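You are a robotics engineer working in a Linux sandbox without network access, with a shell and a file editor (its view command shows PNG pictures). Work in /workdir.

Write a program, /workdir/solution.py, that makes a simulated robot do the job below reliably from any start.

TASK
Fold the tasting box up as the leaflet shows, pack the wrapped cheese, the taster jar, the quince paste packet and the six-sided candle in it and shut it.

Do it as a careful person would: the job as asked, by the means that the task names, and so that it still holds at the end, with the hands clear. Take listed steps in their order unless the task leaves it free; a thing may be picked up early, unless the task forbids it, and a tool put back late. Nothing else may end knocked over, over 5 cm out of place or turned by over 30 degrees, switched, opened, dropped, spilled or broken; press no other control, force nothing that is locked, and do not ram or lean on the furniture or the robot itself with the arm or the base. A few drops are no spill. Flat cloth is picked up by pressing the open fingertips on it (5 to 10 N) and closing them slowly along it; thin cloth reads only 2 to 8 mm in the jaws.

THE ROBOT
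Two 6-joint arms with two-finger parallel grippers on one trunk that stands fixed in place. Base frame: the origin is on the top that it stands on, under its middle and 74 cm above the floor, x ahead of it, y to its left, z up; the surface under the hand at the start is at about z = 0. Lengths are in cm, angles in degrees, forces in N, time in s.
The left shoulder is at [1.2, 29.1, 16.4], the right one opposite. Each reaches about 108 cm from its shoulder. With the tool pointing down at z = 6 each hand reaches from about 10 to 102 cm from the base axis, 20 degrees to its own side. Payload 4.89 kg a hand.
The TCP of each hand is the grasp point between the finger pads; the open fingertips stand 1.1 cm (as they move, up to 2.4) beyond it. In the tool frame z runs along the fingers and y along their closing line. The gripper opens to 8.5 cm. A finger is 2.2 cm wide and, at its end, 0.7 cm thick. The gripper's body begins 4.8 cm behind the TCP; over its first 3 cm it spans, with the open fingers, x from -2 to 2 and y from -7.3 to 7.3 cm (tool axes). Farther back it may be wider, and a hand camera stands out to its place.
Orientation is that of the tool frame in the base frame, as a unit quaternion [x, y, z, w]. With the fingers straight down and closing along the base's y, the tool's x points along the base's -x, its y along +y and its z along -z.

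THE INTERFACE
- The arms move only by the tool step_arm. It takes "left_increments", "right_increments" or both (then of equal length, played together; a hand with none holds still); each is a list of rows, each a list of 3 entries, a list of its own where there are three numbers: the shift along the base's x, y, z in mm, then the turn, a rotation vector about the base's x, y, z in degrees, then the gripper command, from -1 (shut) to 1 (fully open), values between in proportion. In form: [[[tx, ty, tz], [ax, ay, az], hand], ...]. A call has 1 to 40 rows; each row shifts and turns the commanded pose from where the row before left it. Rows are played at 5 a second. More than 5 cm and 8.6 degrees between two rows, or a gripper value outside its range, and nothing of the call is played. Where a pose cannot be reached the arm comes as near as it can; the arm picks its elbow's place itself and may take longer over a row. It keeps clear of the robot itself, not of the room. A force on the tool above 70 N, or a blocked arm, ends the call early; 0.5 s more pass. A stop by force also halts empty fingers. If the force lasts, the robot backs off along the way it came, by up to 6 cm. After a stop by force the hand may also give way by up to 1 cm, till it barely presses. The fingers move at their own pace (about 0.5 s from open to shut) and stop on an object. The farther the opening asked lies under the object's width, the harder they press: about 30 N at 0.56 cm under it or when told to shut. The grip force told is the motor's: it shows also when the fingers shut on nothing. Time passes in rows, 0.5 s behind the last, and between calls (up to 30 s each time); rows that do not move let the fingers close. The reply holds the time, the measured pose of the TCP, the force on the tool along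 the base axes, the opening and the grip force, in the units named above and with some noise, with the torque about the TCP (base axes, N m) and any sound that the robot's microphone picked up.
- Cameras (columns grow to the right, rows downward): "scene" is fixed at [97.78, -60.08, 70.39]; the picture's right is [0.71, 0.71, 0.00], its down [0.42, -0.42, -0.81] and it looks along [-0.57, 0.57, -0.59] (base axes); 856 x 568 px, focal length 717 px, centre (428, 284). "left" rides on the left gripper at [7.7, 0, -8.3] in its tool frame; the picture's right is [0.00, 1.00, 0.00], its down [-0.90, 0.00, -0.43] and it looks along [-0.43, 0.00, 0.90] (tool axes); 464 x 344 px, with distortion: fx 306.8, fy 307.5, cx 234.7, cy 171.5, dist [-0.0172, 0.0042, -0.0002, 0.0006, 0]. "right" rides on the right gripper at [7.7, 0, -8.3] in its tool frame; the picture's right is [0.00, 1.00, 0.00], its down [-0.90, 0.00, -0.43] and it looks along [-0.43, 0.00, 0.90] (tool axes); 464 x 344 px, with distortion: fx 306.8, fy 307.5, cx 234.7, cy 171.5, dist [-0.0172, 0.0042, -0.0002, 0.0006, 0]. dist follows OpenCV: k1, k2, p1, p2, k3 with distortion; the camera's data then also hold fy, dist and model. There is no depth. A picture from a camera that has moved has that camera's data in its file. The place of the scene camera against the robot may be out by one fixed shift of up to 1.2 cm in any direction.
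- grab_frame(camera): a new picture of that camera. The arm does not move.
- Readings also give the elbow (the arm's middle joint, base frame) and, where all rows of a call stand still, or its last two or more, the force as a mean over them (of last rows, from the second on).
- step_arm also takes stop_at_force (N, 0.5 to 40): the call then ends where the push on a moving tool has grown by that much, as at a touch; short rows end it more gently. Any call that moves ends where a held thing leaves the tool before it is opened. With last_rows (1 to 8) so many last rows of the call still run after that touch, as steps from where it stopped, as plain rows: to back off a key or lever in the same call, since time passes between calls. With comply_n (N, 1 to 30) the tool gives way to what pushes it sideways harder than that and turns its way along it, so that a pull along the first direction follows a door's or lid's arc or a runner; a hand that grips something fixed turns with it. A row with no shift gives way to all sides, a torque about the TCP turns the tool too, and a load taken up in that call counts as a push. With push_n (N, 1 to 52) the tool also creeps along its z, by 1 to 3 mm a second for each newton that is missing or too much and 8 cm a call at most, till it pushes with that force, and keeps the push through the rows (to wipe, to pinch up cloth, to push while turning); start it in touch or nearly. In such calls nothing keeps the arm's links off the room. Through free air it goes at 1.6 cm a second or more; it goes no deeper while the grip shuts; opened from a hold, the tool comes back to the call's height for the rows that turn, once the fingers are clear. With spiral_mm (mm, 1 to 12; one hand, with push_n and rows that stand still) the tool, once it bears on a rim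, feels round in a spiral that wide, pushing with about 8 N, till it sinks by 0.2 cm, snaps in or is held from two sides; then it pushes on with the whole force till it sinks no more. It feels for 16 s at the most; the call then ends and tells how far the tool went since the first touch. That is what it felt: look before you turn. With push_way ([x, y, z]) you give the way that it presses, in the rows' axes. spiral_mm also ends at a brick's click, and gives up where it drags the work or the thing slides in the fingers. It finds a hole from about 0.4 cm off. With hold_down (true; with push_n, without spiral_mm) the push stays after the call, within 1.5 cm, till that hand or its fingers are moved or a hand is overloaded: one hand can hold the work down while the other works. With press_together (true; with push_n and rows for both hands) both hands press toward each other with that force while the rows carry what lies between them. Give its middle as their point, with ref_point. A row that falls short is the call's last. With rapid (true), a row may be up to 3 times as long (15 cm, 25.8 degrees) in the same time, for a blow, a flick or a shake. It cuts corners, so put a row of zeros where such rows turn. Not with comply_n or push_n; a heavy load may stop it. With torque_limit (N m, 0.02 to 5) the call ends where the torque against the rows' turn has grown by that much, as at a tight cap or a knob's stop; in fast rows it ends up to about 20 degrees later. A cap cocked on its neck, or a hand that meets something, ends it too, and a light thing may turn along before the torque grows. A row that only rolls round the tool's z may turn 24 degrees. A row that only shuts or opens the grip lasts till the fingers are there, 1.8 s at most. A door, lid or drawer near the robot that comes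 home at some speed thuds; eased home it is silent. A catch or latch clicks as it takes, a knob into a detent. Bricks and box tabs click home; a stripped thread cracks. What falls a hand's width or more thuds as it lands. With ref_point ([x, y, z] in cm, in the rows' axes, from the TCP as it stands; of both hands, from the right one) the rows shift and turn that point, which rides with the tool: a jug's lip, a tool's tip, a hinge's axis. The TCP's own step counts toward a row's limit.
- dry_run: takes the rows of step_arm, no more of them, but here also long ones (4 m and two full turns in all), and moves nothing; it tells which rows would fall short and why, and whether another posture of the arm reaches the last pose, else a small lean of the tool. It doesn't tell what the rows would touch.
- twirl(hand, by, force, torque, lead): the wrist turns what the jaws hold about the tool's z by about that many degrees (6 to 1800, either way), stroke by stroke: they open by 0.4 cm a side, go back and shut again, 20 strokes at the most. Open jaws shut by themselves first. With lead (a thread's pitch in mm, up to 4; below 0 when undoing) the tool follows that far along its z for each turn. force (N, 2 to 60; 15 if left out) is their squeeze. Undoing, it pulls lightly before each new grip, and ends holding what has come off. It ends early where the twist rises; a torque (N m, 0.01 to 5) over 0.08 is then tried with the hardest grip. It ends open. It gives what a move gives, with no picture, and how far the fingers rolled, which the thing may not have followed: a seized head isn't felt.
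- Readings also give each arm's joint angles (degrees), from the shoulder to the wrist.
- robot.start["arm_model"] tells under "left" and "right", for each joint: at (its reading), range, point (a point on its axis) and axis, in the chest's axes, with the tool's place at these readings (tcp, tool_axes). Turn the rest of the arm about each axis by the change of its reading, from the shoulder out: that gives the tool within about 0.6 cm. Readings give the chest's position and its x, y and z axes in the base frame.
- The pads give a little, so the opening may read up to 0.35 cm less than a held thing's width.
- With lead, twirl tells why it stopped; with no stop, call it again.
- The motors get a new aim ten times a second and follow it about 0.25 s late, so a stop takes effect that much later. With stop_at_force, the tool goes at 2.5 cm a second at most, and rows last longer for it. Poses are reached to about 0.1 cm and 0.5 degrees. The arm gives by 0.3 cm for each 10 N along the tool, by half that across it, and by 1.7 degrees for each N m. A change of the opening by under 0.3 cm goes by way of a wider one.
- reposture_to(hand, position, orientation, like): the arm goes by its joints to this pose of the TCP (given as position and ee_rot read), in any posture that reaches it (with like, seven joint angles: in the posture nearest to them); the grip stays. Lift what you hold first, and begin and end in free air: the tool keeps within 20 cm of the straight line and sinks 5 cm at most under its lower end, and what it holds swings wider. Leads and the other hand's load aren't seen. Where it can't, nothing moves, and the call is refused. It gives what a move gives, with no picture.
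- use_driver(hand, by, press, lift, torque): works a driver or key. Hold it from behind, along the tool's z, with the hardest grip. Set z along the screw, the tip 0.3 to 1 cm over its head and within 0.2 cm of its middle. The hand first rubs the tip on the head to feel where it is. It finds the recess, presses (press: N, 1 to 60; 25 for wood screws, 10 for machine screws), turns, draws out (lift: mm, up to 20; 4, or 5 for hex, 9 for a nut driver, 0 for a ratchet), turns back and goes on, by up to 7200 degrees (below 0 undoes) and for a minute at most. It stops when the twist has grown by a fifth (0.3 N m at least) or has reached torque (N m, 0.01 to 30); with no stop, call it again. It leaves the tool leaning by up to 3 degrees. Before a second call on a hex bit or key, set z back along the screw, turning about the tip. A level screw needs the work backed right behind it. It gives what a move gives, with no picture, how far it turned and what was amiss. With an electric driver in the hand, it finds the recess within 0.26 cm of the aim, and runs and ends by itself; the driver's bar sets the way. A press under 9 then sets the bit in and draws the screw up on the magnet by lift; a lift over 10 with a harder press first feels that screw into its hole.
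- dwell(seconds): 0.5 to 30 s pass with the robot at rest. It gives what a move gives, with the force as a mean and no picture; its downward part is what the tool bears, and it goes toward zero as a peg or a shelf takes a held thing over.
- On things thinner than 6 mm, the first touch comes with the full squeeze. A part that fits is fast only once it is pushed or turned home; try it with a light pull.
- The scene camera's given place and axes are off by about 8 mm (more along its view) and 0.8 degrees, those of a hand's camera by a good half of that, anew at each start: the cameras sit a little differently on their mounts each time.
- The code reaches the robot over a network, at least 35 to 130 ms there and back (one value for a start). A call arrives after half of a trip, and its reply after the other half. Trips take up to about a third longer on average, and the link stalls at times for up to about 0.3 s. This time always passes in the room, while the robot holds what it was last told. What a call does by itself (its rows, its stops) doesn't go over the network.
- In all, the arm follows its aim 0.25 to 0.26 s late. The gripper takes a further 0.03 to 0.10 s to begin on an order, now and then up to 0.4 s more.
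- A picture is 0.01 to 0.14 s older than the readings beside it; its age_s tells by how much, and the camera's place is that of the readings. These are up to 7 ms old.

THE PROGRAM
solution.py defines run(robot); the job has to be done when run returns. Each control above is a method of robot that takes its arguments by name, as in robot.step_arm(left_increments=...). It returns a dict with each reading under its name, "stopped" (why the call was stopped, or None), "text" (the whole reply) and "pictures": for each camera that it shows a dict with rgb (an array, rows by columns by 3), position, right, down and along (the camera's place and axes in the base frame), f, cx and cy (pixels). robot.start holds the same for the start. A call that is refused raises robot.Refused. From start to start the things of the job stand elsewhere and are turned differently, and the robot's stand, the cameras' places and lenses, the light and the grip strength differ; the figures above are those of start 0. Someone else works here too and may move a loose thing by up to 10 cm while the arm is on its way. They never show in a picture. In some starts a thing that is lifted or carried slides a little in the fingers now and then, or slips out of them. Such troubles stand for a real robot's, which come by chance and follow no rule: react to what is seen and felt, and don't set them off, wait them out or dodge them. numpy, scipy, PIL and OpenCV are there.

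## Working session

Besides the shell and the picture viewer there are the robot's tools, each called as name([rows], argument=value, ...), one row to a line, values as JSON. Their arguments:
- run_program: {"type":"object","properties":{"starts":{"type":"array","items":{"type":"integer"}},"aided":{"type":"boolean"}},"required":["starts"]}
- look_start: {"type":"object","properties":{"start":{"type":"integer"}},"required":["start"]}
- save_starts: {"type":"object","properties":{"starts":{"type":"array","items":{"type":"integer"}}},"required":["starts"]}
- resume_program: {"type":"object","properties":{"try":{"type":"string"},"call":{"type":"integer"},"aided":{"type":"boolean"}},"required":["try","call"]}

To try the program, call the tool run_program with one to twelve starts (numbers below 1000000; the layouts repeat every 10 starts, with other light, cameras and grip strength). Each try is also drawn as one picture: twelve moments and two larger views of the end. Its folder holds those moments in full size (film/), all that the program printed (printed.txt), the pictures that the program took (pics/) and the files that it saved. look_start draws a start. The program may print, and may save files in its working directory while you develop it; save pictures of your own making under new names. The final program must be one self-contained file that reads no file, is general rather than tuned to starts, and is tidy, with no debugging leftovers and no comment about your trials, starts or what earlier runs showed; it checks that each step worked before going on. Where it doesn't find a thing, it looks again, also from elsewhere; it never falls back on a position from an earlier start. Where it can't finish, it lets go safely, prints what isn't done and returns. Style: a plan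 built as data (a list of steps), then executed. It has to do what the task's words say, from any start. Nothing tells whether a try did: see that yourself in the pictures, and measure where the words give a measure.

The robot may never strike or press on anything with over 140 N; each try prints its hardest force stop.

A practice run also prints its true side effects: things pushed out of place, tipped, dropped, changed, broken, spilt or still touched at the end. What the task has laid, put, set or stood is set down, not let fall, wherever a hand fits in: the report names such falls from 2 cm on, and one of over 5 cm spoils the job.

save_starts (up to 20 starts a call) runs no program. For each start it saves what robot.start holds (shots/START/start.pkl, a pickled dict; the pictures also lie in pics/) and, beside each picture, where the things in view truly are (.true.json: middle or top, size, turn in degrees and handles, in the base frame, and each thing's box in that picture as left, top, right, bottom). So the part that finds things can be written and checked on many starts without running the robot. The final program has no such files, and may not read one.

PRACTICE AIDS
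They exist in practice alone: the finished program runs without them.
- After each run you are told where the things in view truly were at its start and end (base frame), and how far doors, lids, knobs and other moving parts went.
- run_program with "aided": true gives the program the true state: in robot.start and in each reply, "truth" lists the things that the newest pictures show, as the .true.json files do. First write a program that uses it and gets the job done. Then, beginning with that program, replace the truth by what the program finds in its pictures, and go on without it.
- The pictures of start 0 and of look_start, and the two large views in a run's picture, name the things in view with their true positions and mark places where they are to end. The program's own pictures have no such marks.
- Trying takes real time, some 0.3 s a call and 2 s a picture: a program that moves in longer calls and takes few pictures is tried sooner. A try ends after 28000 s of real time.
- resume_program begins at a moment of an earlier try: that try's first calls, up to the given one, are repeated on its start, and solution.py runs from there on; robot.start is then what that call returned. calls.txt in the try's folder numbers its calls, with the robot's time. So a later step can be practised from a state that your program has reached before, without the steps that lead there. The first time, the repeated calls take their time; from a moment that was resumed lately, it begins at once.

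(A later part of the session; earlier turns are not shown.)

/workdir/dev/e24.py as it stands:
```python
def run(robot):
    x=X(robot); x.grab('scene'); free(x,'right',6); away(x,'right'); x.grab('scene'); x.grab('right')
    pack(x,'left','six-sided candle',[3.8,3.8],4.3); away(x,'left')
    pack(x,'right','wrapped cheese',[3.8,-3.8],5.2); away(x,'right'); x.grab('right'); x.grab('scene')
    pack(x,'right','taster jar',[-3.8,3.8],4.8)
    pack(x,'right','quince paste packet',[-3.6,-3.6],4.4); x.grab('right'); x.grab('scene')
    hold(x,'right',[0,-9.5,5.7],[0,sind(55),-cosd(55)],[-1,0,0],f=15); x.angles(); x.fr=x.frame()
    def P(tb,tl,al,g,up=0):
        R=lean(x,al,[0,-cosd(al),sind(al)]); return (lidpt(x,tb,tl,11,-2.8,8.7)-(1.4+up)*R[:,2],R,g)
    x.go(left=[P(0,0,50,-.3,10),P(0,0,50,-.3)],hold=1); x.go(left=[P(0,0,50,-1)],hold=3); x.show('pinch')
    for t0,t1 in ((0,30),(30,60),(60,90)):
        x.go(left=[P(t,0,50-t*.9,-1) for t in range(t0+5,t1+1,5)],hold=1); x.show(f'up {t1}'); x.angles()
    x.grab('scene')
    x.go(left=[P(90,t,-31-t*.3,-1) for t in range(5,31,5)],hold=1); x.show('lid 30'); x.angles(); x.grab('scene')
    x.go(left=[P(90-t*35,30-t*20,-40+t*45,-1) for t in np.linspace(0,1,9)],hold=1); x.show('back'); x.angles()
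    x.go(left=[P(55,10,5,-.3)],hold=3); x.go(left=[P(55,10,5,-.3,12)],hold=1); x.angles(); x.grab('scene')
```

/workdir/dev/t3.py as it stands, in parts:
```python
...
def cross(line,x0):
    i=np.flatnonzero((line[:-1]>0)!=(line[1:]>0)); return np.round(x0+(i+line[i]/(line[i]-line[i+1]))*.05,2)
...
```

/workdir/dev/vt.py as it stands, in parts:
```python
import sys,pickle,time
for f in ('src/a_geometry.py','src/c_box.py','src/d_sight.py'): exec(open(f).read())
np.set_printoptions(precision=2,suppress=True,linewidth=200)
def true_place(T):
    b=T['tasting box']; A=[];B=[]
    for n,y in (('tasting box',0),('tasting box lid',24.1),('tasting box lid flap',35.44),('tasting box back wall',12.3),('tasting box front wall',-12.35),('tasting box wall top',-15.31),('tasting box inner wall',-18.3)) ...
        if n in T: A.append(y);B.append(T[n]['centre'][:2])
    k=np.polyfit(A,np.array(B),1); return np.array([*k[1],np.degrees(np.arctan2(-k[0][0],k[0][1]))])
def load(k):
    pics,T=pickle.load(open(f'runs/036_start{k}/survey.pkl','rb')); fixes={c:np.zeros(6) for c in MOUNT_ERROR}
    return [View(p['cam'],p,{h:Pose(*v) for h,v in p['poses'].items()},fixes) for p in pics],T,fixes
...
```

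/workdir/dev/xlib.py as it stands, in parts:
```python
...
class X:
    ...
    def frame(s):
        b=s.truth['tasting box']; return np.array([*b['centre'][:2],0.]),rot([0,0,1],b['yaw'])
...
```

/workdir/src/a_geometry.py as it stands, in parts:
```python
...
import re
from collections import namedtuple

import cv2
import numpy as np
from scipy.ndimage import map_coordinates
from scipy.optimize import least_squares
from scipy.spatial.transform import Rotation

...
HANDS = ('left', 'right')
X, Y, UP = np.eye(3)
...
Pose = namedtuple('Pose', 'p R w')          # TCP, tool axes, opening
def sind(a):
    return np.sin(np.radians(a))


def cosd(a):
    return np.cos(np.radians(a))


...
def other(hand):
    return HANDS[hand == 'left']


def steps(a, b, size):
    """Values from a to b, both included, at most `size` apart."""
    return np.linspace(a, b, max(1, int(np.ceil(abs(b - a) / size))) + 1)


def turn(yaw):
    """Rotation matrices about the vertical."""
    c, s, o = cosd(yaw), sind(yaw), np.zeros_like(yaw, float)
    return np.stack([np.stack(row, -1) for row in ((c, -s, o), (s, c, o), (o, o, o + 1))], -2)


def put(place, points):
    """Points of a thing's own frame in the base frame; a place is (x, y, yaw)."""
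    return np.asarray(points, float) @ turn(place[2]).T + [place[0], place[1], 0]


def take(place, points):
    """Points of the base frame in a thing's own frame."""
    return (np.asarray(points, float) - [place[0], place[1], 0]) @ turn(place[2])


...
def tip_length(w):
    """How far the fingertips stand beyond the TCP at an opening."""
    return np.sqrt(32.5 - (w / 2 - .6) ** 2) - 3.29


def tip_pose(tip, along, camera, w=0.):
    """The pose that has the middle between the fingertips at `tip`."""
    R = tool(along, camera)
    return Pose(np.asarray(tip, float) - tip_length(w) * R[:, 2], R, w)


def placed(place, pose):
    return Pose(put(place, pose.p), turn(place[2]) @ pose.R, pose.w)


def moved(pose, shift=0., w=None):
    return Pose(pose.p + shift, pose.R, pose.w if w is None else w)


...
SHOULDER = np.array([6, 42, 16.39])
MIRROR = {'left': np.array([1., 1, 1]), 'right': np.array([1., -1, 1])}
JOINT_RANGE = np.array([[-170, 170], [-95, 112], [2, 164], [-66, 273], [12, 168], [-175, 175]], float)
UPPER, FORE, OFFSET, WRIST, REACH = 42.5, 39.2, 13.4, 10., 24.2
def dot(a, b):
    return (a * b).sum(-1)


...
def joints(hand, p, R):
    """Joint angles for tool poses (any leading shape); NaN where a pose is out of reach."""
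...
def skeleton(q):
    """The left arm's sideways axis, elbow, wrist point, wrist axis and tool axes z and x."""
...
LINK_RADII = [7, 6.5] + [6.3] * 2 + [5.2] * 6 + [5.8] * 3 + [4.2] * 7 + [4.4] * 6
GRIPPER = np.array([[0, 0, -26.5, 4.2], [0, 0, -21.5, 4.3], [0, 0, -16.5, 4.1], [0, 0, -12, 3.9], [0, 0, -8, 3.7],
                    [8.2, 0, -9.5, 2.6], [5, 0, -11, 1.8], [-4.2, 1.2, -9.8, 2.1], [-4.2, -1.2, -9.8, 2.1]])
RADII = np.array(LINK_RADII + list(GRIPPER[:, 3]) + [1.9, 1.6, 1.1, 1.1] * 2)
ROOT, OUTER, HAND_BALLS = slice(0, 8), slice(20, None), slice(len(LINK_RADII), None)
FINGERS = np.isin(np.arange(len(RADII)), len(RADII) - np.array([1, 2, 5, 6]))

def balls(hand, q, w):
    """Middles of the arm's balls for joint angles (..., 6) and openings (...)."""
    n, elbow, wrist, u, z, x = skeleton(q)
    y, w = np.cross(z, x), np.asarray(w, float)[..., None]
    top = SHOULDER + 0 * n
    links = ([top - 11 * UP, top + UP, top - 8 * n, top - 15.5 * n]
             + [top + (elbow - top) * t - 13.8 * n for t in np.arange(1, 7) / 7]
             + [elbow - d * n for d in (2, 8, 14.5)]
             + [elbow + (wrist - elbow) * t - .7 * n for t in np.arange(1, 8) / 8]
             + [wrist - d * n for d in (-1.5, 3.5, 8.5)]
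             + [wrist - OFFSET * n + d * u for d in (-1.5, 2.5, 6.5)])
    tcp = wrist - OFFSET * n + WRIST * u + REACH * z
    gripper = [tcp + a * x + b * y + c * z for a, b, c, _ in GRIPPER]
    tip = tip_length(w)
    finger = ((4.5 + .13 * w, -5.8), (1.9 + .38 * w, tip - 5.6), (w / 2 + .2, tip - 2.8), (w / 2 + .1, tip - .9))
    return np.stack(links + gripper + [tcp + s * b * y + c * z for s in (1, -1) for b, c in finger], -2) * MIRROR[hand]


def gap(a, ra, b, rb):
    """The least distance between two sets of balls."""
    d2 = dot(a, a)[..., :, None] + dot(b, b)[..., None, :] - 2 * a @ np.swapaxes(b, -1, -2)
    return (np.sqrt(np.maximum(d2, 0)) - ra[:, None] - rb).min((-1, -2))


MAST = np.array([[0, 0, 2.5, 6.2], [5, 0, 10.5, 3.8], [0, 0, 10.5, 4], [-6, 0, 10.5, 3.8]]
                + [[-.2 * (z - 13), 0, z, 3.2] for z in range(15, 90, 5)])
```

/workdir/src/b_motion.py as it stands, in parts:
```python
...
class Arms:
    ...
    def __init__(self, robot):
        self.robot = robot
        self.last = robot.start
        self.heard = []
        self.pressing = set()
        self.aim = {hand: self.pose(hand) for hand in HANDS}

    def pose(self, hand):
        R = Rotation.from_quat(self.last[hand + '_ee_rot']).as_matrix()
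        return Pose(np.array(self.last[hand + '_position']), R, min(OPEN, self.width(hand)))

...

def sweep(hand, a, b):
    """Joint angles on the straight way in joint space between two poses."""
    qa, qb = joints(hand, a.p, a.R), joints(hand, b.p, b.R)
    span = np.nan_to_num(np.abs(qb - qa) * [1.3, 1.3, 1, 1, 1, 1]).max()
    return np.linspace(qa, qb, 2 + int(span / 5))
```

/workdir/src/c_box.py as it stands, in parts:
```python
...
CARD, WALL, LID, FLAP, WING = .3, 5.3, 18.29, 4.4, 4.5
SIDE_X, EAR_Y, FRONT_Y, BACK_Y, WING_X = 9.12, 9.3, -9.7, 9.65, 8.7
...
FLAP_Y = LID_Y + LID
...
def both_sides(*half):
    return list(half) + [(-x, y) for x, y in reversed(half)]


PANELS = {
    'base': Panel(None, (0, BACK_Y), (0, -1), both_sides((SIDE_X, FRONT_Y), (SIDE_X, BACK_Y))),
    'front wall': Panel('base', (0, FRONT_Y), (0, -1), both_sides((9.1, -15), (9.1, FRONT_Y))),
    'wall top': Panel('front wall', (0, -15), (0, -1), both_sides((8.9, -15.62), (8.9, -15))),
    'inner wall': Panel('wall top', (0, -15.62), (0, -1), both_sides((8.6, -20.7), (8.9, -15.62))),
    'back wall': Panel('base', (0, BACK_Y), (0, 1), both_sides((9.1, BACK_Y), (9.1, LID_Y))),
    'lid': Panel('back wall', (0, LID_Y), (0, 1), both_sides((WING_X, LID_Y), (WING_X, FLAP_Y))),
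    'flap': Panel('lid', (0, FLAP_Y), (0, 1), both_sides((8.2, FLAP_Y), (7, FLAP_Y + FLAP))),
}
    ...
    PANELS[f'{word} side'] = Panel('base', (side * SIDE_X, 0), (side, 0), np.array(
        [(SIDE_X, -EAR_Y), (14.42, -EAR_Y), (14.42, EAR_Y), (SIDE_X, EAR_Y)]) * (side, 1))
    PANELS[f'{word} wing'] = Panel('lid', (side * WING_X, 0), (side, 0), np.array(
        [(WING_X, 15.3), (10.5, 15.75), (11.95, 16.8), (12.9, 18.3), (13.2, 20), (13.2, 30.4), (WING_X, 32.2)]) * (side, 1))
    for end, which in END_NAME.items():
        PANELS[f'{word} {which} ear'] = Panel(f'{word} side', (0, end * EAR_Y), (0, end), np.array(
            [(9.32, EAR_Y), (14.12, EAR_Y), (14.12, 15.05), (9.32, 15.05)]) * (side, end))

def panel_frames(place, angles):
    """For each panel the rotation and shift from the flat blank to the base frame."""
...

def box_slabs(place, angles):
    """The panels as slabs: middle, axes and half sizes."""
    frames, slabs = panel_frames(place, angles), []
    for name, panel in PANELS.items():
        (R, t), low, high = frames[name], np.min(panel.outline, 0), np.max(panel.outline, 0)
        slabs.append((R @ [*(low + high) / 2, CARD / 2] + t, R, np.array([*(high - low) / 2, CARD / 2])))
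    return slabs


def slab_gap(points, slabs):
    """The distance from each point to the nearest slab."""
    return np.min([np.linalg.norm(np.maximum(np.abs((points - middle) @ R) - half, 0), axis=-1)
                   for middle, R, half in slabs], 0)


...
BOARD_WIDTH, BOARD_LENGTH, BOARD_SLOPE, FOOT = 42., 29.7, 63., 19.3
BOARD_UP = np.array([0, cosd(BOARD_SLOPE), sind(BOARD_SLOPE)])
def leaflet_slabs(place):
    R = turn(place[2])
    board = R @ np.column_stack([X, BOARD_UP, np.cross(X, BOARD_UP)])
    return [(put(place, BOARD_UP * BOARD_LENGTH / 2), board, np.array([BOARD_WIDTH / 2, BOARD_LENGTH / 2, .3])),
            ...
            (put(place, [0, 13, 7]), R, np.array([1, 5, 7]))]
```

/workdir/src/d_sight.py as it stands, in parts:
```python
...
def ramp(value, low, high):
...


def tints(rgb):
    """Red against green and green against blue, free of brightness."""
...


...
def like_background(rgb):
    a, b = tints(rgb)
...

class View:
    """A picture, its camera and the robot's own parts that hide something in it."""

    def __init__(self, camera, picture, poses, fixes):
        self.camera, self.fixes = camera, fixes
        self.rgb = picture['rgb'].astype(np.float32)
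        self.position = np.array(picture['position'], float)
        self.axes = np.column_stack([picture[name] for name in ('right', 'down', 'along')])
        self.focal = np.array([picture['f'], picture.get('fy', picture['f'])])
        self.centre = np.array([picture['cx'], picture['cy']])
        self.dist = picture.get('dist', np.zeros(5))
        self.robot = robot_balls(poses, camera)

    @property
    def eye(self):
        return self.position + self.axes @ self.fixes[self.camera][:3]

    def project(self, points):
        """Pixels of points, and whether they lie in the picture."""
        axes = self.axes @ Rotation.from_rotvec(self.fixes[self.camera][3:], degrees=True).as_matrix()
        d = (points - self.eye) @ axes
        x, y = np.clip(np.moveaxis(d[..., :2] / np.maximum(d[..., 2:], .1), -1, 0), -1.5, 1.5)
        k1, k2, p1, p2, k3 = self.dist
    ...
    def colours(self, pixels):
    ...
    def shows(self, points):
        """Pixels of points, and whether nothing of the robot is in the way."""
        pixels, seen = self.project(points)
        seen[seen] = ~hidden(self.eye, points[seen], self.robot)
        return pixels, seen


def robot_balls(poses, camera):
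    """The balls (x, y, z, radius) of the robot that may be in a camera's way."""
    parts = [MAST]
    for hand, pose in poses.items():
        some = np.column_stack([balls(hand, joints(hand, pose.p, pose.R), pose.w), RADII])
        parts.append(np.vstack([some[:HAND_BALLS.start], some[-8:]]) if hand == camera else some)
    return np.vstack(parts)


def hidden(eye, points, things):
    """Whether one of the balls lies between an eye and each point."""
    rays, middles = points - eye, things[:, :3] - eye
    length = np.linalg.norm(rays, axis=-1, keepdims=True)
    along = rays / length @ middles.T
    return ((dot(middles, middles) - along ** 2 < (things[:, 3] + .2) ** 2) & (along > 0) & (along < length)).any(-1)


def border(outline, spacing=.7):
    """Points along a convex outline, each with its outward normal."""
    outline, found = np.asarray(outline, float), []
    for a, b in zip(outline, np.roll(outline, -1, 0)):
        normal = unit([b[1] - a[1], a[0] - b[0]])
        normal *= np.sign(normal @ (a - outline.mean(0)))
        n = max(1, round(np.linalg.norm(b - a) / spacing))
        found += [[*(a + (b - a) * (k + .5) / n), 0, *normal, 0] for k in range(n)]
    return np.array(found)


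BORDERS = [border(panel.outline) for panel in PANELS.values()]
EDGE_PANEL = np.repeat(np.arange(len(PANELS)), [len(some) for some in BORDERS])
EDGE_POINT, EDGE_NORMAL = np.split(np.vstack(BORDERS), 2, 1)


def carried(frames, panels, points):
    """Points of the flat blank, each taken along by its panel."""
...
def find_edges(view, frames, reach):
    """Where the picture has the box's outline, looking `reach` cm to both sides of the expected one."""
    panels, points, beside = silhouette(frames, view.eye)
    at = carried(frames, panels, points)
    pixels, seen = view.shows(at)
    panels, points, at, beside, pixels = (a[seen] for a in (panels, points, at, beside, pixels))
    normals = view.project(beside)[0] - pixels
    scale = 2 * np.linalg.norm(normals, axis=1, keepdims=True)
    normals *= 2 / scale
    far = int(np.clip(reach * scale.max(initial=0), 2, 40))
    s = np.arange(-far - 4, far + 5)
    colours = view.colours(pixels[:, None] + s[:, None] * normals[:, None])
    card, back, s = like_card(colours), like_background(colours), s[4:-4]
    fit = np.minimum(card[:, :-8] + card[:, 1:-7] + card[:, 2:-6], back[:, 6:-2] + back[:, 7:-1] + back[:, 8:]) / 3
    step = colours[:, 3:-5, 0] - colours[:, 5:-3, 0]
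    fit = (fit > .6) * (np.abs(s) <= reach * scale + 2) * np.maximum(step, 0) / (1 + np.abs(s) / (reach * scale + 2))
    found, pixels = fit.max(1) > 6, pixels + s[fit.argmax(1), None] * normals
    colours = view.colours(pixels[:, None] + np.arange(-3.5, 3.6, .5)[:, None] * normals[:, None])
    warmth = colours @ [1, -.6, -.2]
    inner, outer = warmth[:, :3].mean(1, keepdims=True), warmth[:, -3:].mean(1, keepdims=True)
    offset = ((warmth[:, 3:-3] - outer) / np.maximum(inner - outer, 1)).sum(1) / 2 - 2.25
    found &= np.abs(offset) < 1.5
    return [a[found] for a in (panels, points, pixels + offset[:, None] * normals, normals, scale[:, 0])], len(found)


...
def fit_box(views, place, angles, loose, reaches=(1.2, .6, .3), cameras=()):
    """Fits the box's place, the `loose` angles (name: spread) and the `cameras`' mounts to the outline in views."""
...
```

```bash
cd /workdir; python3 - <<'E'
s=open('src/c_box.py').read()
s=s.replace("both_sides((8.6, -20.7), (8.9, -15.62))","both_sides((8.6, -20.72), (8.9, -15.62))")
s=s.replace("both_sides((8.2, FLAP_Y), (7, FLAP_Y + FLAP))","both_sides((8.25, FLAP_Y), (7.05, 37.68))")
s=s.replace("(14.42, -EAR_Y), (14.42, EAR_Y)","(14.48, -EAR_Y), (14.48, EAR_Y)")
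s=s.replace("[(WING_X, 15.3), (10.5, 15.75), (11.95, 16.8), (12.9, 18.3), (13.2, 20), (13.2, 30.4), (WING_X, 32.2)]","[(WING_X, 15.3), (10, 15.85), (11.2, 17), (12.4, 18.8), (13.25, 20.6), (13.25, 30.75), (WING_X, 32.55)]")
s=s.replace("[(9.32, EAR_Y), (14.12, EAR_Y), (14.12, 15.05), (9.32, 15.05)]","[(9.32, EAR_Y), (14.26, EAR_Y), (14.26, 13.3), (13.3, 15.27), (9.32, 15.27)]")
open('src/c_box.py','w').write(s)
E
cat > dev/t4.py <<'E'
exec(open('dev/vt.py').read().split("if __name__")[0])
fe=find_edges
for bias in (0,.3,.6):
    def find_edges(v,f,r):
        e,n=fe(v,f,r); e[2]=e[2]-bias*e[3]; return e,n
    Z=[];E=[];res={}
    for k in (0,1,2,3,4,6,7,8,9):
        V,T,fixes=load(k); tp=true_place(T)
        f=fit_box(V,tp,{},{},(2,1,.5,.3,.3),tuple(fixes)); Z.append([fixes[c][2] for c in fixes]); E.append([*(f.place-tp),f.share])
        fr=panel_frames(f.place,{})
        for v in V:
            (pa,pt,px,nr,sc),_=find_edges(v,fr,.3); m=-dot(v.project(carried(fr,pa,pt))[0]-px,nr)
            for p,mm in zip(pt,m): res.setdefault((round(abs(p[0])/3),round(p[1]/3),p[2]>0),[]).append(mm)
    print(bias,np.mean(Z,0),np.std(Z,0),np.mean(E,0),np.std(E,0))
    if bias==.3:
        for up in (True,False): print(up,[(a*3,b*3,round(float(np.median(v)),1)) for (a,b,u),v in sorted(res.items()) if u==up and len(v)>40])
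E
python3 dev/t4.py
```

```text
0 [0.25 0.29 0.73] [0.48 0.4  0.38] [-0.01  0.   -0.04  0.77] [0.03 0.05 0.05 0.08]
0.3 [0.15 0.2  0.31] [0.5  0.41 0.41] [-0.01  0.   -0.05  0.77] [0.05 0.05 0.07 0.08]
True [(0, -21, 0.1), (0, 39, 0.0), (3, -21, 0.5), (3, 39, 0.0), (6, -21, 1.3), (6, 36, -0.0), (6, 39, 0.0), (9, -21, -0.1), (9, -18, -0.1), (9, -15, -0.0), (9, 15, -0.3), (9, 33, 0.2), (9, 36, -0.1), (12, -15, 0.1), (12, 15, 0.1), (12, 18, -0.2), (12, 21, -0.2), (12, 24, -0.2), (12, 27, -0.2), (12, 30, 0.0), (12, 33, 0.3), (15, -15, 0.0), (15, -12, -0.0), (15, -9, -0.1), (15, -6, -0.1), (15, -3, -0.1), (15, 0, -0.1), (15, 3, -0.1), (15, 6, -0.1), (15, 9, -0.1), (15, 12, 0.0), (15, 15, 0.0)]
False [(0, -21, 0.0), (3, -21, 0.4), (3, 39, -0.1), (6, -21, 1.4), (6, 36, -0.0), (6, 39, -0.1), (9, -21, -0.1), (9, -18, -0.2), (9, -15, -0.1), (9, 15, -0.8), (9, 33, 0.1), (9, 36, -0.1), (12, -15, -0.1), (12, 15, -0.3), (12, 18, -0.5), (12, 21, -0.2), (12, 24, -0.3), (12, 27, -0.3), (12, 30, -0.2), (15, -15, -0.1), (15, -12, -0.0), (15, -9, -0.1), (15, -6, -0.1), (15, -3, -0.2), (15, 0, -0.2), (15, 3, -0.2), (15, 6, -0.2), (15, 9, -0.1), (15, 12, 0.0), (15, 15, -0.2)]
0.6 [ 0.07  0.12 -0.08] [0.52 0.43 0.49] [-0.02  0.   -0.06  0.77] [0.08 0.05 0.11 0.08]
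```

```bash
cd /workdir; python3 - <<'E'
s=open('src/d_sight.py').read()
s=s.replace("""        self.robot = robot_balls(poses, camera)
""","""        self.depth = self.robot_depth(robot_balls(poses, camera))

    def robot_depth(self, parts):
        \"\"\"For every fourth pixel, how far it is to the robot.\"\"\"
        rays = (np.stack(np.meshgrid(*(np.arange(2, n + 2, 4) for n in self.rgb.shape[1::-1])), -1) - self.centre) / self.focal
        rays = np.dstack([rays, np.ones(rays.shape[:2])])
        middles = (parts[:, :3] - self.position) @ self.axes
        along = rays / np.linalg.norm(rays, axis=-1, keepdims=True) @ middles.T
        hit = (dot(middles, middles) - along ** 2 < (parts[:, 3] + .2) ** 2) & (along > 0)
        return np.where(hit, along, np.inf).min(-1)
""")
s=s.replace("""        seen[seen] = ~hidden(self.eye, points[seen], self.robot)
""","""        column, row = (pixels[seen] // 4).astype(int).T
        seen[seen] = self.depth[row, column] > np.linalg.norm(points[seen] - self.eye, axis=-1)
""")
a=s.index("def hidden("); b=s.index("def border(")
s=s[:a]+s[b:]
s=s.replace("""EDGE_POINT, EDGE_NORMAL = np.split(np.vstack(BORDERS), 2, 1)
""","""EDGE_POINT, EDGE_NORMAL = np.split(np.vstack(BORDERS), 2, 1)
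EDGE_POINT[(EDGE_POINT[:, 1] < -20.7) & (np.abs(np.abs(EDGE_POINT[:, 0]) - 5) < 1.7), 1] -= .28      # the tabs
BLOOM = .45                                 # pixels by which bright card spreads over the dark table
""")
s=s.replace("pixels + offset[:, None] * normals","pixels + (offset[:, None] - BLOOM) * normals")
s=s.replace("""class View:""","""def like_red(rgb):
    a, b = tints(rgb)
    return ramp(a, .5, .8) * ramp(b, .6, .4)


def like_yellow(rgb):
    a, b = tints(rgb)
    return ramp(a, -.05, .03) * ramp(b, .55, .8)


def like_thing(rgb):
    return 1 - like_background(rgb)


class View:""")
s+='''

def plan_view(views, like, z, xs, ys):
    """A level plane as the views show it: 1 where it looks alike, -1 where not, 0 where it is not seen."""
    points = np.dstack([*np.meshgrid(xs, ys, indexing='ij'), np.full((len(xs), len(ys)), z)])
    total, weight = np.zeros(points.shape[:2]), np.full(points.shape[:2], .02)
    for view in views:
        pixels, seen = view.shows(points)
        near = (50 / np.linalg.norm(points[seen] - view.eye, axis=-1)) ** 2
        total[seen] += near * (2 * like(view.colours(pixels[seen])) - 1)
        weight[seen] += near
    return total / weight


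def match(views, pattern, area, cell, yaws, allowed=None):
    """The best place in an area (x0, x1, y0, y1) for a pattern: layers of look, height, points and weight."""
    half = int(max(np.linalg.norm(points, axis=1).max() for _, _, points, _ in pattern) / cell) + 2
    xs, ys = (np.arange(a - half * cell, b + (half + 1) * cell, cell) for a, b in (area[:2], area[2:]))
    planes = {key: plan_view(views, *key, xs, ys) for key in {layer[:2] for layer in pattern}}
    spots = np.dstack(np.meshgrid(xs[half:-half], ys[half:-half], indexing='ij'))
    barred = 0 if allowed is None else 9 * ~allowed(spots)
    best = -np.inf, None
    for yaw in yaws:
        score = 0
        for like, z, points, weight in pattern:
            kernel = np.zeros((2 * half + 1,) * 2)
            np.add.at(kernel, tuple(np.rint(points @ turn(yaw)[:2, :2].T / cell).astype(int).T + half), weight / len(points))
            score = score + cv2.filter2D(planes[like, z], -1, kernel)[half:-half, half:-half]
        score = score - barred
        if score.max() > best[0]:
            best = score.max(), np.array([*spots[score >= score.max()][0], yaw])
    return best


def band(outlines, low, high, cell):
    """Points that lie from `low` to `high` outside of some convex outlines (under 0: inside)."""
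    corners = np.vstack(outlines)
    points = np.dstack(np.meshgrid(*(np.arange(a - high, b + high, cell) for a, b in
                                     zip(corners.min(0), corners.max(0))))).reshape(-1, 2)
    edges = [border(outline, 99) for outline in outlines]
    out = np.min([(points @ e[:, 3:5].T - dot(e[:, :3], e[:, 3:])).max(1) for e in edges], 0)
    return points[(out >= low) & (out <= high)]


def box_pattern(angles):
    frames = panel_frames((0, 0, 0), angles)
    lying = [(np.column_stack([panel.outline, np.zeros(len(panel.outline))]) @ frames[name][0].T + frames[name][1])[:, :2]
             for name, panel in PANELS.items() if frames[name][0][2, 2] > .97]
    return [(like_card, .2, band(lying, -99, .1, 1), .6), (like_card, .2, band(lying, .6, 3.5, 1), -.4)]


def leaflet_pattern():
    half, across = BOARD_WIDTH / 2, np.arange(-20.5, 21)
    pattern = [(like_table, 0, np.array([(x, y) for x in across for y in (-1, -2)]), .15)]
    for up in (1, 8, 15, 22, 28.5):
        _, y, z = BOARD_UP * up
        pattern += [(like_paper, z, np.array([(x, y) for x in across]), .11),
                    (like_paper, z, np.array([(s * (half + x), y) for s in (1, -1) for x in (1, 2, 3)]), -.04)]
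    _, y, z = BOARD_UP * (BOARD_LENGTH + 2)
    return pattern + [(like_paper, z, np.array([(x, y) for x in across]), -.1)]


def thing_pattern(thing, cell):
    outline = [thing.outline]
    return [(like_thing, thing.height / 2, band(outline, -9, -.1, cell), .25),
            (like_thing, thing.height / 2, band(outline, .2, 1.1, cell), -.3),
            (thing.middle, thing.height, band(outline, -9, -.9, cell), .2),
            (thing.rim, thing.height - .3, band(outline, -.45, -.05, cell), .25)]


def find_table(views):
    """The table's top as a rectangle: its place and half sizes."""
    xs, ys = np.arange(-45, 100, .5), np.arange(-100, 100, .5)
    top = cv2.morphologyEx(np.uint8(plan_view(views, like_table, 0, xs, ys) > .1), cv2.MORPH_OPEN, np.ones((7, 7)))
    _, labels, stats, _ = cv2.connectedComponentsWithStats(top)
    big = stats[:, cv2.CC_STAT_AREA] > .08 * top.sum()
    i, j = np.nonzero(top * big[labels])
    middle, size, yaw = cv2.minAreaRect(np.float32(np.column_stack([xs[i], ys[j]])))
    return np.array([*middle, yaw]), np.array(size) / 2 + .7
'''
s=s.replace('''def thing_pattern(''','''def polygon(corners, width):
    """A regular outline that is `width` across its flats, with a flat towards x."""
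    a = (np.arange(corners) + .5) * 360 / corners
    return np.column_stack([cosd(a), sind(a)]) * width / 2 / cosd(180 / corners)


# Each thing is gripped across its own x; after `period` degrees it looks the same again.
Thing = namedtuple('Thing', 'outline height period middle rim')
THINGS = {
    'cheese': Thing(polygon(24, 5.2), 2.8, 15, like_paper, like_paper),
    'jar': Thing(polygon(24, 4.8), 3.1, 15, like_paper, like_yellow),
    'quince paste': Thing(np.array(both_sides((2.2, -3.3), (2.2, 3.3))), 2.4, 180, like_red, like_red),
    'candle': Thing(polygon(6, 4.3), 2.6, 60, like_yellow, like_yellow),
}


def thing_pattern(''')
open('src/d_sight.py','w').write(s)
E
cat > dev/t5.py <<'E'
exec(open('dev/vt.py').read().split("if __name__")[0])
N={'cheese':'wrapped cheese','jar':'taster jar','quince paste':'quince paste packet','candle':'six-sided candle'}
for k in range(10):
    V,T,fixes=load(k); tp=true_place(T); t0=time.time(); V=V[:12]
    s,pl=match(V,box_pattern({}),(0,80,-50,60),1,range(-180,180,4)); 
    f=fit_box(V,pl,{},{},(2,1,.5,.3),tuple(fixes))
    tb,hf=find_table(V); C=put(tb,np.array([[*hf,0],[*-hf,0]])); area=(*np.sort(C[:,0]),*np.sort(C[:,1]))
    print(k,round(s,2),pl-tp,f.place-tp,'table',np.array(area),round(tb[2],1),round(time.time()-t0,1))
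    on=lambda P,m=0:(np.abs(take(tb,np.dstack([P,P[...,0]*0]))[...,:2])<hf-m).all(-1)
    s,lf=match(V,leaflet_pattern(),area,1,range(-180,180,4),on); L=T.get('leaflet')
    print('   leaflet',round(s,2),put(lf,[0,9.65,0])[:2],lf[2],L and (L['centre'][:2],L['yaw']),round(time.time()-t0,1),end=' ')
    for n,th in THINGS.items():
        s,p=match(V,thing_pattern(th,.25),area,.5,np.arange(0,th.period,15),on); print(n[:3],round(s,2),p[:2]-T[N[n]]['centre'][:2],end=' ')
    print(round(time.time()-t0,1))
E
python3 dev/t5.py
```

```text
0 0.89 [-0.6   0.3  -0.99] [ 0.11 -0.16 -0.17] table [ -7.7  64.2 -64.7  65.2] 90.0 1.0
   leaflet 0.62 [17.66  1.64] 88.0 ([19.5, 2.1], 84.0) 2.6 che 0.76 [0.3 0. ] jar 0.38 [0.  0.2] qui 0.53 [0.1 0.1] can 0.72 [-0.1  0.1] 3.8
1 0.91 [ 0.49 -0.18 -0.08] [ 0.09  0.02 -0.03] table [ -8.2  63.7 -65.2  65.2] 90.0 1.0
   leaflet 0.64 [16.16 -2.54] 92.0 ([20.1, -3.2], 98.0) 2.5 che 0.74 [-0.1  0.4] jar 0.42 [ 0.4 -0.1] qui 0.53 [0.1 0.1] can 0.71 [-0.1  0.1] 3.7
2 0.88 [ 0.44 -0.62 -1.27] [-0.08  0.03  0.07] table [-21.7  43.7 -54.7  75.2] 90.0 1.0
   leaflet 0.46 [-16.34   5.64] 88.0 None 2.5 che 0.81 [0.  0.1] jar 0.38 [-0.1  0.2] qui 0.47 [0.7 0.5] can 0.75 [-0.2  0.1] 3.5
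3 0.89 [ 0.7  -0.38  1.2 ] [-0.11  0.11 -0.36] table [-37.71  33.7  -55.01  75.48] 89.7 0.9
   leaflet 0.41 [-4.71 84.64] 0.0 None 2.5 che 0.86 [0.09 0.19] jar 0.36 [0.09 0.29] qui 0.39 [0.39 0.29] can 0.7 [ 0.09 -0.31] 3.5
4 0.86 [ 0.32  0.18 -1.5 ] [-0.19  0.05 -0.01] table [-33.7  38.7 -54.7  74.7] 90.0 1.0
   leaflet 0.41 [-20.34  16.64] 88.0 None 2.5 che 0.83 [-0.2  0.2] jar 0.36 [-0.1  0.1] qui 0.58 [-0.3  0. ] can 0.57 [-0.1 -0.7] 3.5
5 0.9 [-0.3   0.68  4.  ] [-0.74  0.54  3.43] table [ -9.2  63.7 -54.7  74.7] 90.0 1.0
   leaflet 0.67 [18.16 13.64] 88.0 ([23.5, 15.5], 74.0) 2.6 che 0.78 [ 0.1 -0. ] jar 0.41 [0.2 0. ] qui 0.47 [0.  0.3] can 0.61 [-0.5 -0.3] 3.8
6 0.89 [-0.45 -0.22 -1.79] [-0.09  0.01 -0.09] table [-27.2  38.7 -50.2  80.2] 0.0 0.9
   leaflet 0.37 [-17.84   7.46] 92.0 None 2.4 che 0.82 [ 0.3 -0.2] jar 0.41 [-0.1  0.2] qui 0.57 [-0. -0.] can 0.67 [-0.1 -0.9] 3.4
7 0.89 [-0.   -0.12 -0.18] [-0.06  0.1  -0.23] table [-26.29  38.69 -50.31  80.4 ] 89.7 0.9
   leaflet 0.42 [-20.93  12.35] 92.0 None 2.4 che 0.86 [-0.09 -0.11] jar 0.32 [0.31 0.19] qui 0.53 [ 0.01 -0.01] can 0.62 [ 0.31 -0.41] 3.4
8 0.8 [ 0.42  0.67 -1.02] [-0.13  0.11 -0.22] table [ -9.2  63.2 -50.2  80.2] 90.0 0.9
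   leaflet 0.6 [40.44  3.14] -88.0 ([39.9, 3.7], -87.0) 2.5 che 0.63 [ 0.9 -0.2] jar 0.39 [0.  0.1] qui 0.37 [1.1 0.1] can 0.63 [0.4 0.2] 3.7
9 0.94 [ 0.15 -0.11 -0.29] [ 0.08 -0.09 -0.14] table [ -8.7  64.2 -75.2  54.7] 90.0 1.0
   leaflet 0.67 [17.66  1.14] 88.0 ([19.2, 1.7], 85.0) 2.5 che 0.67 [-0.3  0. ] jar 0.41 [-6.8 71.6] qui 0.5 [0.2 0. ] can 0.79 [ 0.2 -0.2] 3.7
```

```bash
cd /workdir
python3 - <<'E'
s=open('src/a_geometry.py').read()
s=s.replace('''from collections import namedtuple

import cv2''','''from collections import namedtuple
from contextlib import contextmanager
from itertools import product

import cv2''').replace("from scipy.optimize import least_squares\n","from scipy.sparse.csgraph import dijkstra\n")
s=s.replace('''def placed(place, pose):''','''def heading(azimuth):
    return np.array([cosd(azimuth), sind(azimuth), 0])


def leaning(tip, lean, azimuth, roll=0., w=0.):
    """A hand that leans towards an azimuth; its camera is `roll` degrees on from that side."""
    along = -UP * cosd(lean) - heading(azimuth) * sind(lean)
    return tip_pose(tip, along, cosd(roll) * heading(azimuth) + sind(roll) * heading(azimuth + 90), w)


def placed(place, pose):''')
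a=s.index("def balls(hand"); b=s.index("def gap(")
s=s[:a]+'''def hand_balls(tcp, x, z, w):
    y, w = np.cross(z, x), np.asarray(w, float)[..., None]
    tip = tip_length(w)
    finger = ((4.5 + .13 * w, -5.8), (1.9 + .38 * w, tip - 5.6), (w / 2 + .2, tip - 2.8), (w / 2 + .1, tip - .9))
    return np.stack([tcp + a * x + b * y + c * z for a, b, c, _ in GRIPPER]
                    + [tcp + s * b * y + c * z for s in (1, -1) for b, c in finger], -2)


def balls(hand, q, w):
    """Middles of the arm's balls for joint angles (..., 6) and openings (...)."""
    n, elbow, wrist, u, z, x = skeleton(q)
    top = SHOULDER + 0 * n
    links = ([top - 11 * UP, top + UP, top - 8 * n, top - 15.5 * n]
             + [top + (elbow - top) * t - 13.8 * n for t in np.arange(1, 7) / 7]
             + [elbow - d * n for d in (2, 8, 14.5)]
             + [elbow + (wrist - elbow) * t - .7 * n for t in np.arange(1, 8) / 8]
             + [wrist - d * n for d in (-1.5, 3.5, 8.5)]
             + [wrist - OFFSET * n + d * u for d in (-1.5, 2.5, 6.5)])
    tcp = wrist - OFFSET * n + WRIST * u + REACH * z
    return np.concatenate([np.stack(links, -2), hand_balls(tcp, x, z, w)], -2) * MIRROR[hand]


def arm_balls(hand, poses):
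    """The balls of an arm in each of some poses."""
    p, R, w = map(np.array, zip(*poses))
    return balls(hand, joints(hand, p, R), w)


'''+s[b:]
s=s.replace("ROOT, OUTER, HAND_BALLS = slice(0, 8), slice(20, None), slice(len(LINK_RADII), None)","ROOT, OUTER, LINKS, HAND = slice(0, 8), slice(20, None), slice(0, len(LINK_RADII)), slice(len(LINK_RADII), None)")
open('src/a_geometry.py','w').write(s)

s=open('src/b_motion.py').read()
s=s[:s.index("\n\ndef sweep(")]
s=s.replace("        self.pressing = set()\n","")
open('src/b_motion.py','w').write(s)

s=open('src/d_sight.py').read()
a=s.index("        self.depth = self.robot_depth"); b=s.index("    @property\n    def eye")
s=s[:a]+'''        coarse = np.dstack(np.meshgrid(*(np.arange(2, n + 2, 4) for n in self.rgb.shape[1::-1])))
        rays = np.dstack([(coarse - self.centre) / self.focal, np.ones(coarse.shape[:2])]) @ self.axes.T
        self.depth = first_hit(self.position, rays, robot_balls(poses, camera))

'''+s[b:]
s=s.replace("balls(hand, joints(hand, pose.p, pose.R), pose.w), RADII","arm_balls(hand, [pose])[0], RADII").replace("some[:HAND_BALLS.start]","some[LINKS]")
s=s.replace('''def border(''','''def first_hit(eye, rays, parts):
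    """How far each ray goes from the eye before it meets one of the balls."""
    middles = parts[:, :3] - eye
    along = rays / np.linalg.norm(rays, axis=-1, keepdims=True) @ middles.T
    hit = (dot(middles, middles) - along ** 2 < (parts[:, 3] + .2) ** 2) & (along > 0)
    return np.where(hit, along, np.inf).min(-1)


def border(''')
# things move to the model file
a=s.index("def polygon("); b=s.index("def thing_pattern(")
things=s[a:b]; s=s[:a]+s[b:]
s=s.replace("(thing.middle, thing.height, band(outline, -9, -.9, cell), .2)","(LOOKS[thing.middle], thing.height, band(outline, -9, -1, cell), .25)").replace("(thing.rim, thing.height - .3, band(outline, -.45, -.05, cell), .25)","(LOOKS[thing.rim], thing.height - .3, band(outline, -.45, -.05, cell), .2)")
s=s.replace("class View:","LOOKS = {'white': like_paper, 'red': like_red, 'yellow': like_yellow}\n\n\nclass View:")
s=s.replace('''    frames = panel_frames((0, 0, 0), angles)
    lying = [(np.column_stack([panel.outline, np.zeros(len(panel.outline))]) @ frames[name][0].T + frames[name][1])[:, :2]
             for name, panel in PANELS.items() if frames[name][0][2, 2] > .97]
''','''    lying = [corners[:, :2] for corners in panel_corners(angles).values() if corners[:, 2].max() < 2.5]
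''')
open('src/d_sight.py','w').write(s)
things=things.replace("like_paper","'white'").replace("like_yellow","'yellow'").replace("like_red","'red'")
s=open('src/c_box.py').read()
s=s.replace('''def box_slabs(''','''def panel_corners(angles):
    """The corners of each panel in the box's frame."""
    frames = panel_frames((0, 0, 0), angles)
    return {name: np.asarray(panel.outline) @ frames[name][0][:, :2].T + frames[name][1] for name, panel in PANELS.items()}


def box_slabs(''')
s=s.replace('''    return np.min([np.linalg.norm(np.maximum(np.abs((points - middle) @ R) - half, 0), axis=-1)
                   for middle, R, half in slabs], 0)''','''    least = np.full(points.shape[:-1], 99. ** 2)
    for middle, R, half in slabs:
        beyond = np.maximum(np.abs((points - middle) @ R) - half, 0)
        least = np.minimum(least, np.einsum('...i,...i', beyond, beyond))
    return np.sqrt(least)''')
s+="\n\n"+things.rstrip()+'''


def thing_slab(name, place):
    thing = THINGS[name]
    return put(place, [0, 0, thing.height / 2]), turn(place[2]), np.array([*thing.outline.max(0), thing.height / 2])
'''
open('src/c_box.py','w').write(s)
E
cat > src/e_room.py <<'E'


# ---------------------------------------------------------------- planning

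ORIGIN = np.zeros((1, 3))
FEET = np.array([[0, 0, 6.3], [6, 42, 7.7], [6, -42, 7.7]])        # x, y, radius of the mast's and the arms' feet
TIGHT, ROOMY, AMPLE = .6, 1.8, 4.                                  # clearances: to go on, to aim for, and enough

Part = namedtuple('Part', 'way helps')                             # key poses of one hand, and choices for the other
Variant = namedtuple('Variant', 'how parts edges')                 # edges: where the fingers go down beside the card
Choice = namedtuple('Choice', 'score hand how ways helps')


def stacked(ways):
    """Ways of equal length as one pose of arrays."""
    return Pose(*(np.array([[pose[i] for pose in way] for way in ways]) for i in range(3)))


def spread_over(places, points):
    """Points of the box's frame at each of many places."""
    return np.asarray(points, float) @ np.swapaxes(turn(places[:, 2]), 1, 2) + (places * [1, 1, 0])[:, None]


def seen_from(places, points):
    """Points of the base frame in the box's frame at each of many places."""
    return (points - (places * [1, 1, 0])[:, None]) @ turn(places[:, 2])


class Footprint:
    """How far it is from some panels, seen from above, in any of some states."""

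    def __init__(self, states, names=PANELS):
        chart = np.ones((400, 400), np.uint8)
        for corners, name in product(map(panel_corners, states), names):
            cv2.fillConvexPoly(chart, np.int32(np.rint(corners[name][:, 1::-1] * 2 + 200)), 0)
        self.far = np.minimum(cv2.distanceTransform(chart, cv2.DIST_L2, 5) / 2, 99)

    def gaps(self, places, circles):
        """The gap to each circle (x, y, radius) at each place."""
        cells = np.clip(np.rint(seen_from(places, circles * [1, 1, 0]) * 2 + 200), 0, 399).astype(int)
        return self.far[cells[..., 0], cells[..., 1]] - circles[:, 2]


class Room:
    """What is known of the table and of all that is on it."""

    def __init__(self):
        self.table = self.leaflet = self.place = None
        self.angles, self.locked = {}, set()
        self.things, self.packed = {}, set()

    def inside(self, points):
        """How far points lie inside the table's edge."""
        place, half = self.table
        return (half - np.abs((points[..., :2] - place[:2]) @ turn(place[2])[:2, :2])).min(-1)

    def fixed_circles(self):
        rim = border(both_sides((BOARD_WIDTH / 2, 0), (BOARD_WIDTH / 2, FOOT)), 2)[:, :3]
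        return np.vstack([FEET, put(self.leaflet, rim) + [0, 0, .5]])

    def thing_circles(self, names):
        return np.reshape([[*self.things[name][:2], np.linalg.norm(THINGS[name].outline, axis=1).max()]
                           for name in names], (-1, 3))

    def slabs(self, things=(), box=False):
        return ((leaflet_slabs(self.leaflet) if self.leaflet is not None else [])
                + [thing_slab(name, self.things[name]) for name in things]
                + (box_slabs(self.place, self.angles) if box and self.place is not None else []))

    @staticmethod
    def clearance(hand, q, w, slabs):
        """An arm's balls, and how clear it is of its joints' stops, the table, the mast, itself and some slabs."""
        B = balls(hand, q, w)
        return B, np.nan_to_num(np.min([
            np.minimum(q - JOINT_RANGE[:, 0], JOINT_RANGE[:, 1] - q).min(-1) / 3,
            (B[..., 2] - RADII)[..., 2:-8].min(-1), gap(B, RADII, MAST[:, :3], MAST[:, 3]),
            gap(B[..., OUTER, :], RADII[OUTER], B[..., ROOT, :], RADII[ROOT]),
            (slab_gap(B, slabs) - RADII).min(-1)], 0), nan=-99)

    def reach(self, hand, places, ways, slabs, tall=()):
        """An arm's balls and least clearance for each place of the box and each way."""
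        ways, R = stacked(ways), turn(places[:, 2])[:, None, None]
        q = joints(hand, (R @ ways.p[..., None])[..., 0] + (places * [1, 1, 0])[:, None, None], R @ ways.R)
        B, clear = self.clearance(hand, q, ways.w, slabs)
        if tall:
            links = seen_from(places, B[..., LINKS, :].reshape(len(places), -1, 3)).reshape(B[..., LINKS, :].shape)
            clear = np.fmin(clear, (slab_gap(links, tall) - RADII[LINKS]).min(-1))
        return B, np.where(np.ptp(q[..., 5], axis=-1) < 180, clear.min(-1), -99)

    def best_help(self, hand, places, part, slabs, tall, least, enough):
        """For each place, the clearance of a part with the best help of the other hand, and which that is."""
        B, own = (a[:, 0] for a in self.reach(hand, places, [part.way], slabs, tall))
        which = np.zeros(len(places), int)
        if part.helps is None:
            return own, which
        best, first = np.full(len(places), -99.), 0
        while first < len(part.helps):
            left = np.flatnonzero((own > least) & (best < np.minimum(own, enough)))
            if not len(left):
                break
            some = part.helps[first:first + 1 + 300 // len(left)]
            C, clear = self.reach(other(hand), places[left], some, slabs, tall)
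            apart = np.nan_to_num(gap(B[left, None], RADII, C, RADII).min(-1), nan=-99)
            clear = np.minimum(np.minimum(clear, apart + 1.5), np.minimum(own[left, None], enough))
            better = clear.max(1) > best[left]
            best[left[better]], which[left[better]] = clear.max(1)[better], first + clear.argmax(1)[better]
            first += len(some)
        return best, which

    def off_the_edge(self, places, variant, margin):
        """Whether the fingers come down either well on the table or well beside it."""
        if not variant.edges:
            return np.ones(len(places), bool)
        return (np.abs(self.inside(spread_over(places, variant.edges))) > margin).all(1)

    def choose(self, step, things):
        """The best way to do a step where the box is, clear of some things; None if there is none."""
        here, slabs, best = self.place[None], self.slabs(things), None
        if (self.inside(put(self.place, step.rests)).min() < 0
                or step.sweep.gaps(here, self.fixed_circles()).min() < 0
                or step.sweep.gaps(here, self.thing_circles(things)).min(initial=9) < 0):
            return None
        for variant, hand in product(step.options, HANDS):
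            if self.off_the_edge(here, variant, 1.4)[0]:
                least = best.score if best else TIGHT
                found = [self.best_help(hand, here, part, slabs, step.tall, least, AMPLE) for part in variant.parts]
                score = min(AMPLE, *(clear[0] for clear, _ in found))
                if score > least:
                    best = Choice(score, hand, variant.how, [part.way for part in variant.parts],
                                  [part.helps and part.helps[i[0]] for part, (_, i) in zip(variant.parts, found)])
        return best

    def suits(self, step, places, need):
        """Whether a step can be done at each of many places."""
        fit = ((self.inside(spread_over(places, step.rests)).min(1) > 1.2)
               & (step.footprint.gaps(places, self.fixed_circles()).min(1) > 1))
        done, slabs = np.zeros(len(places), bool), self.slabs()
        for variant, hand in product(step.options, HANDS):
            left = np.flatnonzero(fit & ~done & self.off_the_edge(places, variant, 2.4))
            for part in variant.parts:
                if len(left):
                    left = left[self.best_help(hand, places[left], part, slabs, step.tall, need, need + .1)[0] > need]
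            done[left] = True
        return done

    def slide_gaps(self, goals, circles):
        """The least gap to each circle on the straight slide to each goal."""
        footprint = Footprint([self.angles])
        return np.min([footprint.gaps(self.place + t * (goals - self.place), circles) for t in steps(1 / 8, 1, 1 / 8)], 0)

    def better_place(self, coming, grips):
        """A place within a straight slide at which the next step, and as many more as may be, can be done."""
        moves = np.array(list(product(range(-24, 37, 2), range(-42, 43, 3), steps(-60, 60, 7.5))))
        goals = self.place + moves
        goals = goals[self.inside(spread_over(goals, coming[0].rests)).min(1) > 1.2]
        circles = self.fixed_circles()
        now = Footprint([self.angles]).gaps(self.place[None], circles)
        goals = goals[(self.slide_gaps(goals, circles) >= np.minimum(now - .3, .6)).all(1)]
        for need in (ROOMY + .7, ROOMY, TIGHT + .5):
            left = goals[self.suits(coming[0], goals, need)] if len(goals) else goals
            if grips and len(left):
                left = left[np.max([self.grip_clearance(hand, left, grips).max(1) for hand in HANDS], 0) > TIGHT]
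            if len(left) >= 8:
                break
        if not len(left):
            return None
        loose = self.thing_circles(self.things)
        cost = (np.linalg.norm((left - self.place)[:, :2], axis=1) + .3 * np.abs(left[:, 2] - self.place[2])
                + 25 * (self.slide_gaps(left, loose) < 1.5).sum(1))
        alive = np.argsort(cost)[:900]
        for step in coming[1:]:
            if len(alive):
                alive = alive[self.suits(step, left[alive], need)]
                cost[alive] -= 6
        return left[cost.argmin()]

    def grip_clearance(self, hand, goals, grips):
        """How clear an arm stays while it slides the box to each goal by each grip."""
        tall = [slab for slab in box_slabs((0, 0, 0), self.angles) if slab[0][2] > 4]
        return np.min([self.reach(hand, self.place + t * (goals - self.place), [[grip] for grip in grips],
                                  self.slabs(), tall)[1] for t in (0, .33, .67, 1)], 0)

    def route(self, hand, start, goal, second, w):
        """Joint angles from one pose to another that keep clear of the room and of the second arm's balls."""
        slabs = self.slabs(self.things, box=True)
        weights = np.array([1.6, 1.6, 1.2, .7, .7, .5])

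        def clearance(q):
            B, clear = self.clearance(hand, q, np.full(len(q), w), slabs)
            return np.fmin(np.minimum(clear, (B[..., 2] - RADII)[:, -8:].min(1) - 1), gap(B, RADII, second, RADII) + .5)

        def free(a, b):
            q = np.linspace(a, b, 2 + int(np.abs((b - a) * weights).max() / 2))
            need = np.minimum(2.2, (ends - .15 + .04 * np.linalg.norm((q[:, None] - nodes[:2]) * weights, axis=2)).min(1))
            return (clearance(q) > need).all()

        vias = [moved(pose, up * UP) for up in (0, 5, 10, 16, 24) for pose in (start, goal)]
        nodes = joints(hand, np.array([pose.p for pose in vias]), np.array([pose.R for pose in vias]))
        ends = clearance(nodes[:2])
        if ends.min() < -50:
            return None
        random = np.random.default_rng(0)
        for count in (0, 60, 300):
            mixed = nodes[random.integers(0, 2, (count, 6)), np.arange(6)]
            nodes = np.vstack([nodes, mixed + random.normal([0, -8, -5, 0, 0, 0], [18, 14, 18, 18, 14, 40], (count, 6))])
            nodes = np.vstack([nodes[:2], nodes[2:][clearance(nodes[2:]) > 2.4]])
            lengths = np.linalg.norm((nodes[:, None] - nodes) * weights, axis=2) + 8
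            for _ in range(20 + count):
                cost, before = dijkstra(lengths, indices=1, return_predecessors=True)
                if np.isinf(cost[0]):
                    break
                path = [0]
                while path[-1] != 1:
                    path.append(before[path[-1]])
                blocked = [(i, j) for i, j in zip(path, path[1:]) if not free(nodes[i], nodes[j])]
                if not blocked:
                    return nodes[path]
                for i, j in blocked:
                    lengths[i, j] = lengths[j, i] = 0
        return None
E
```

```text
(no output)
```

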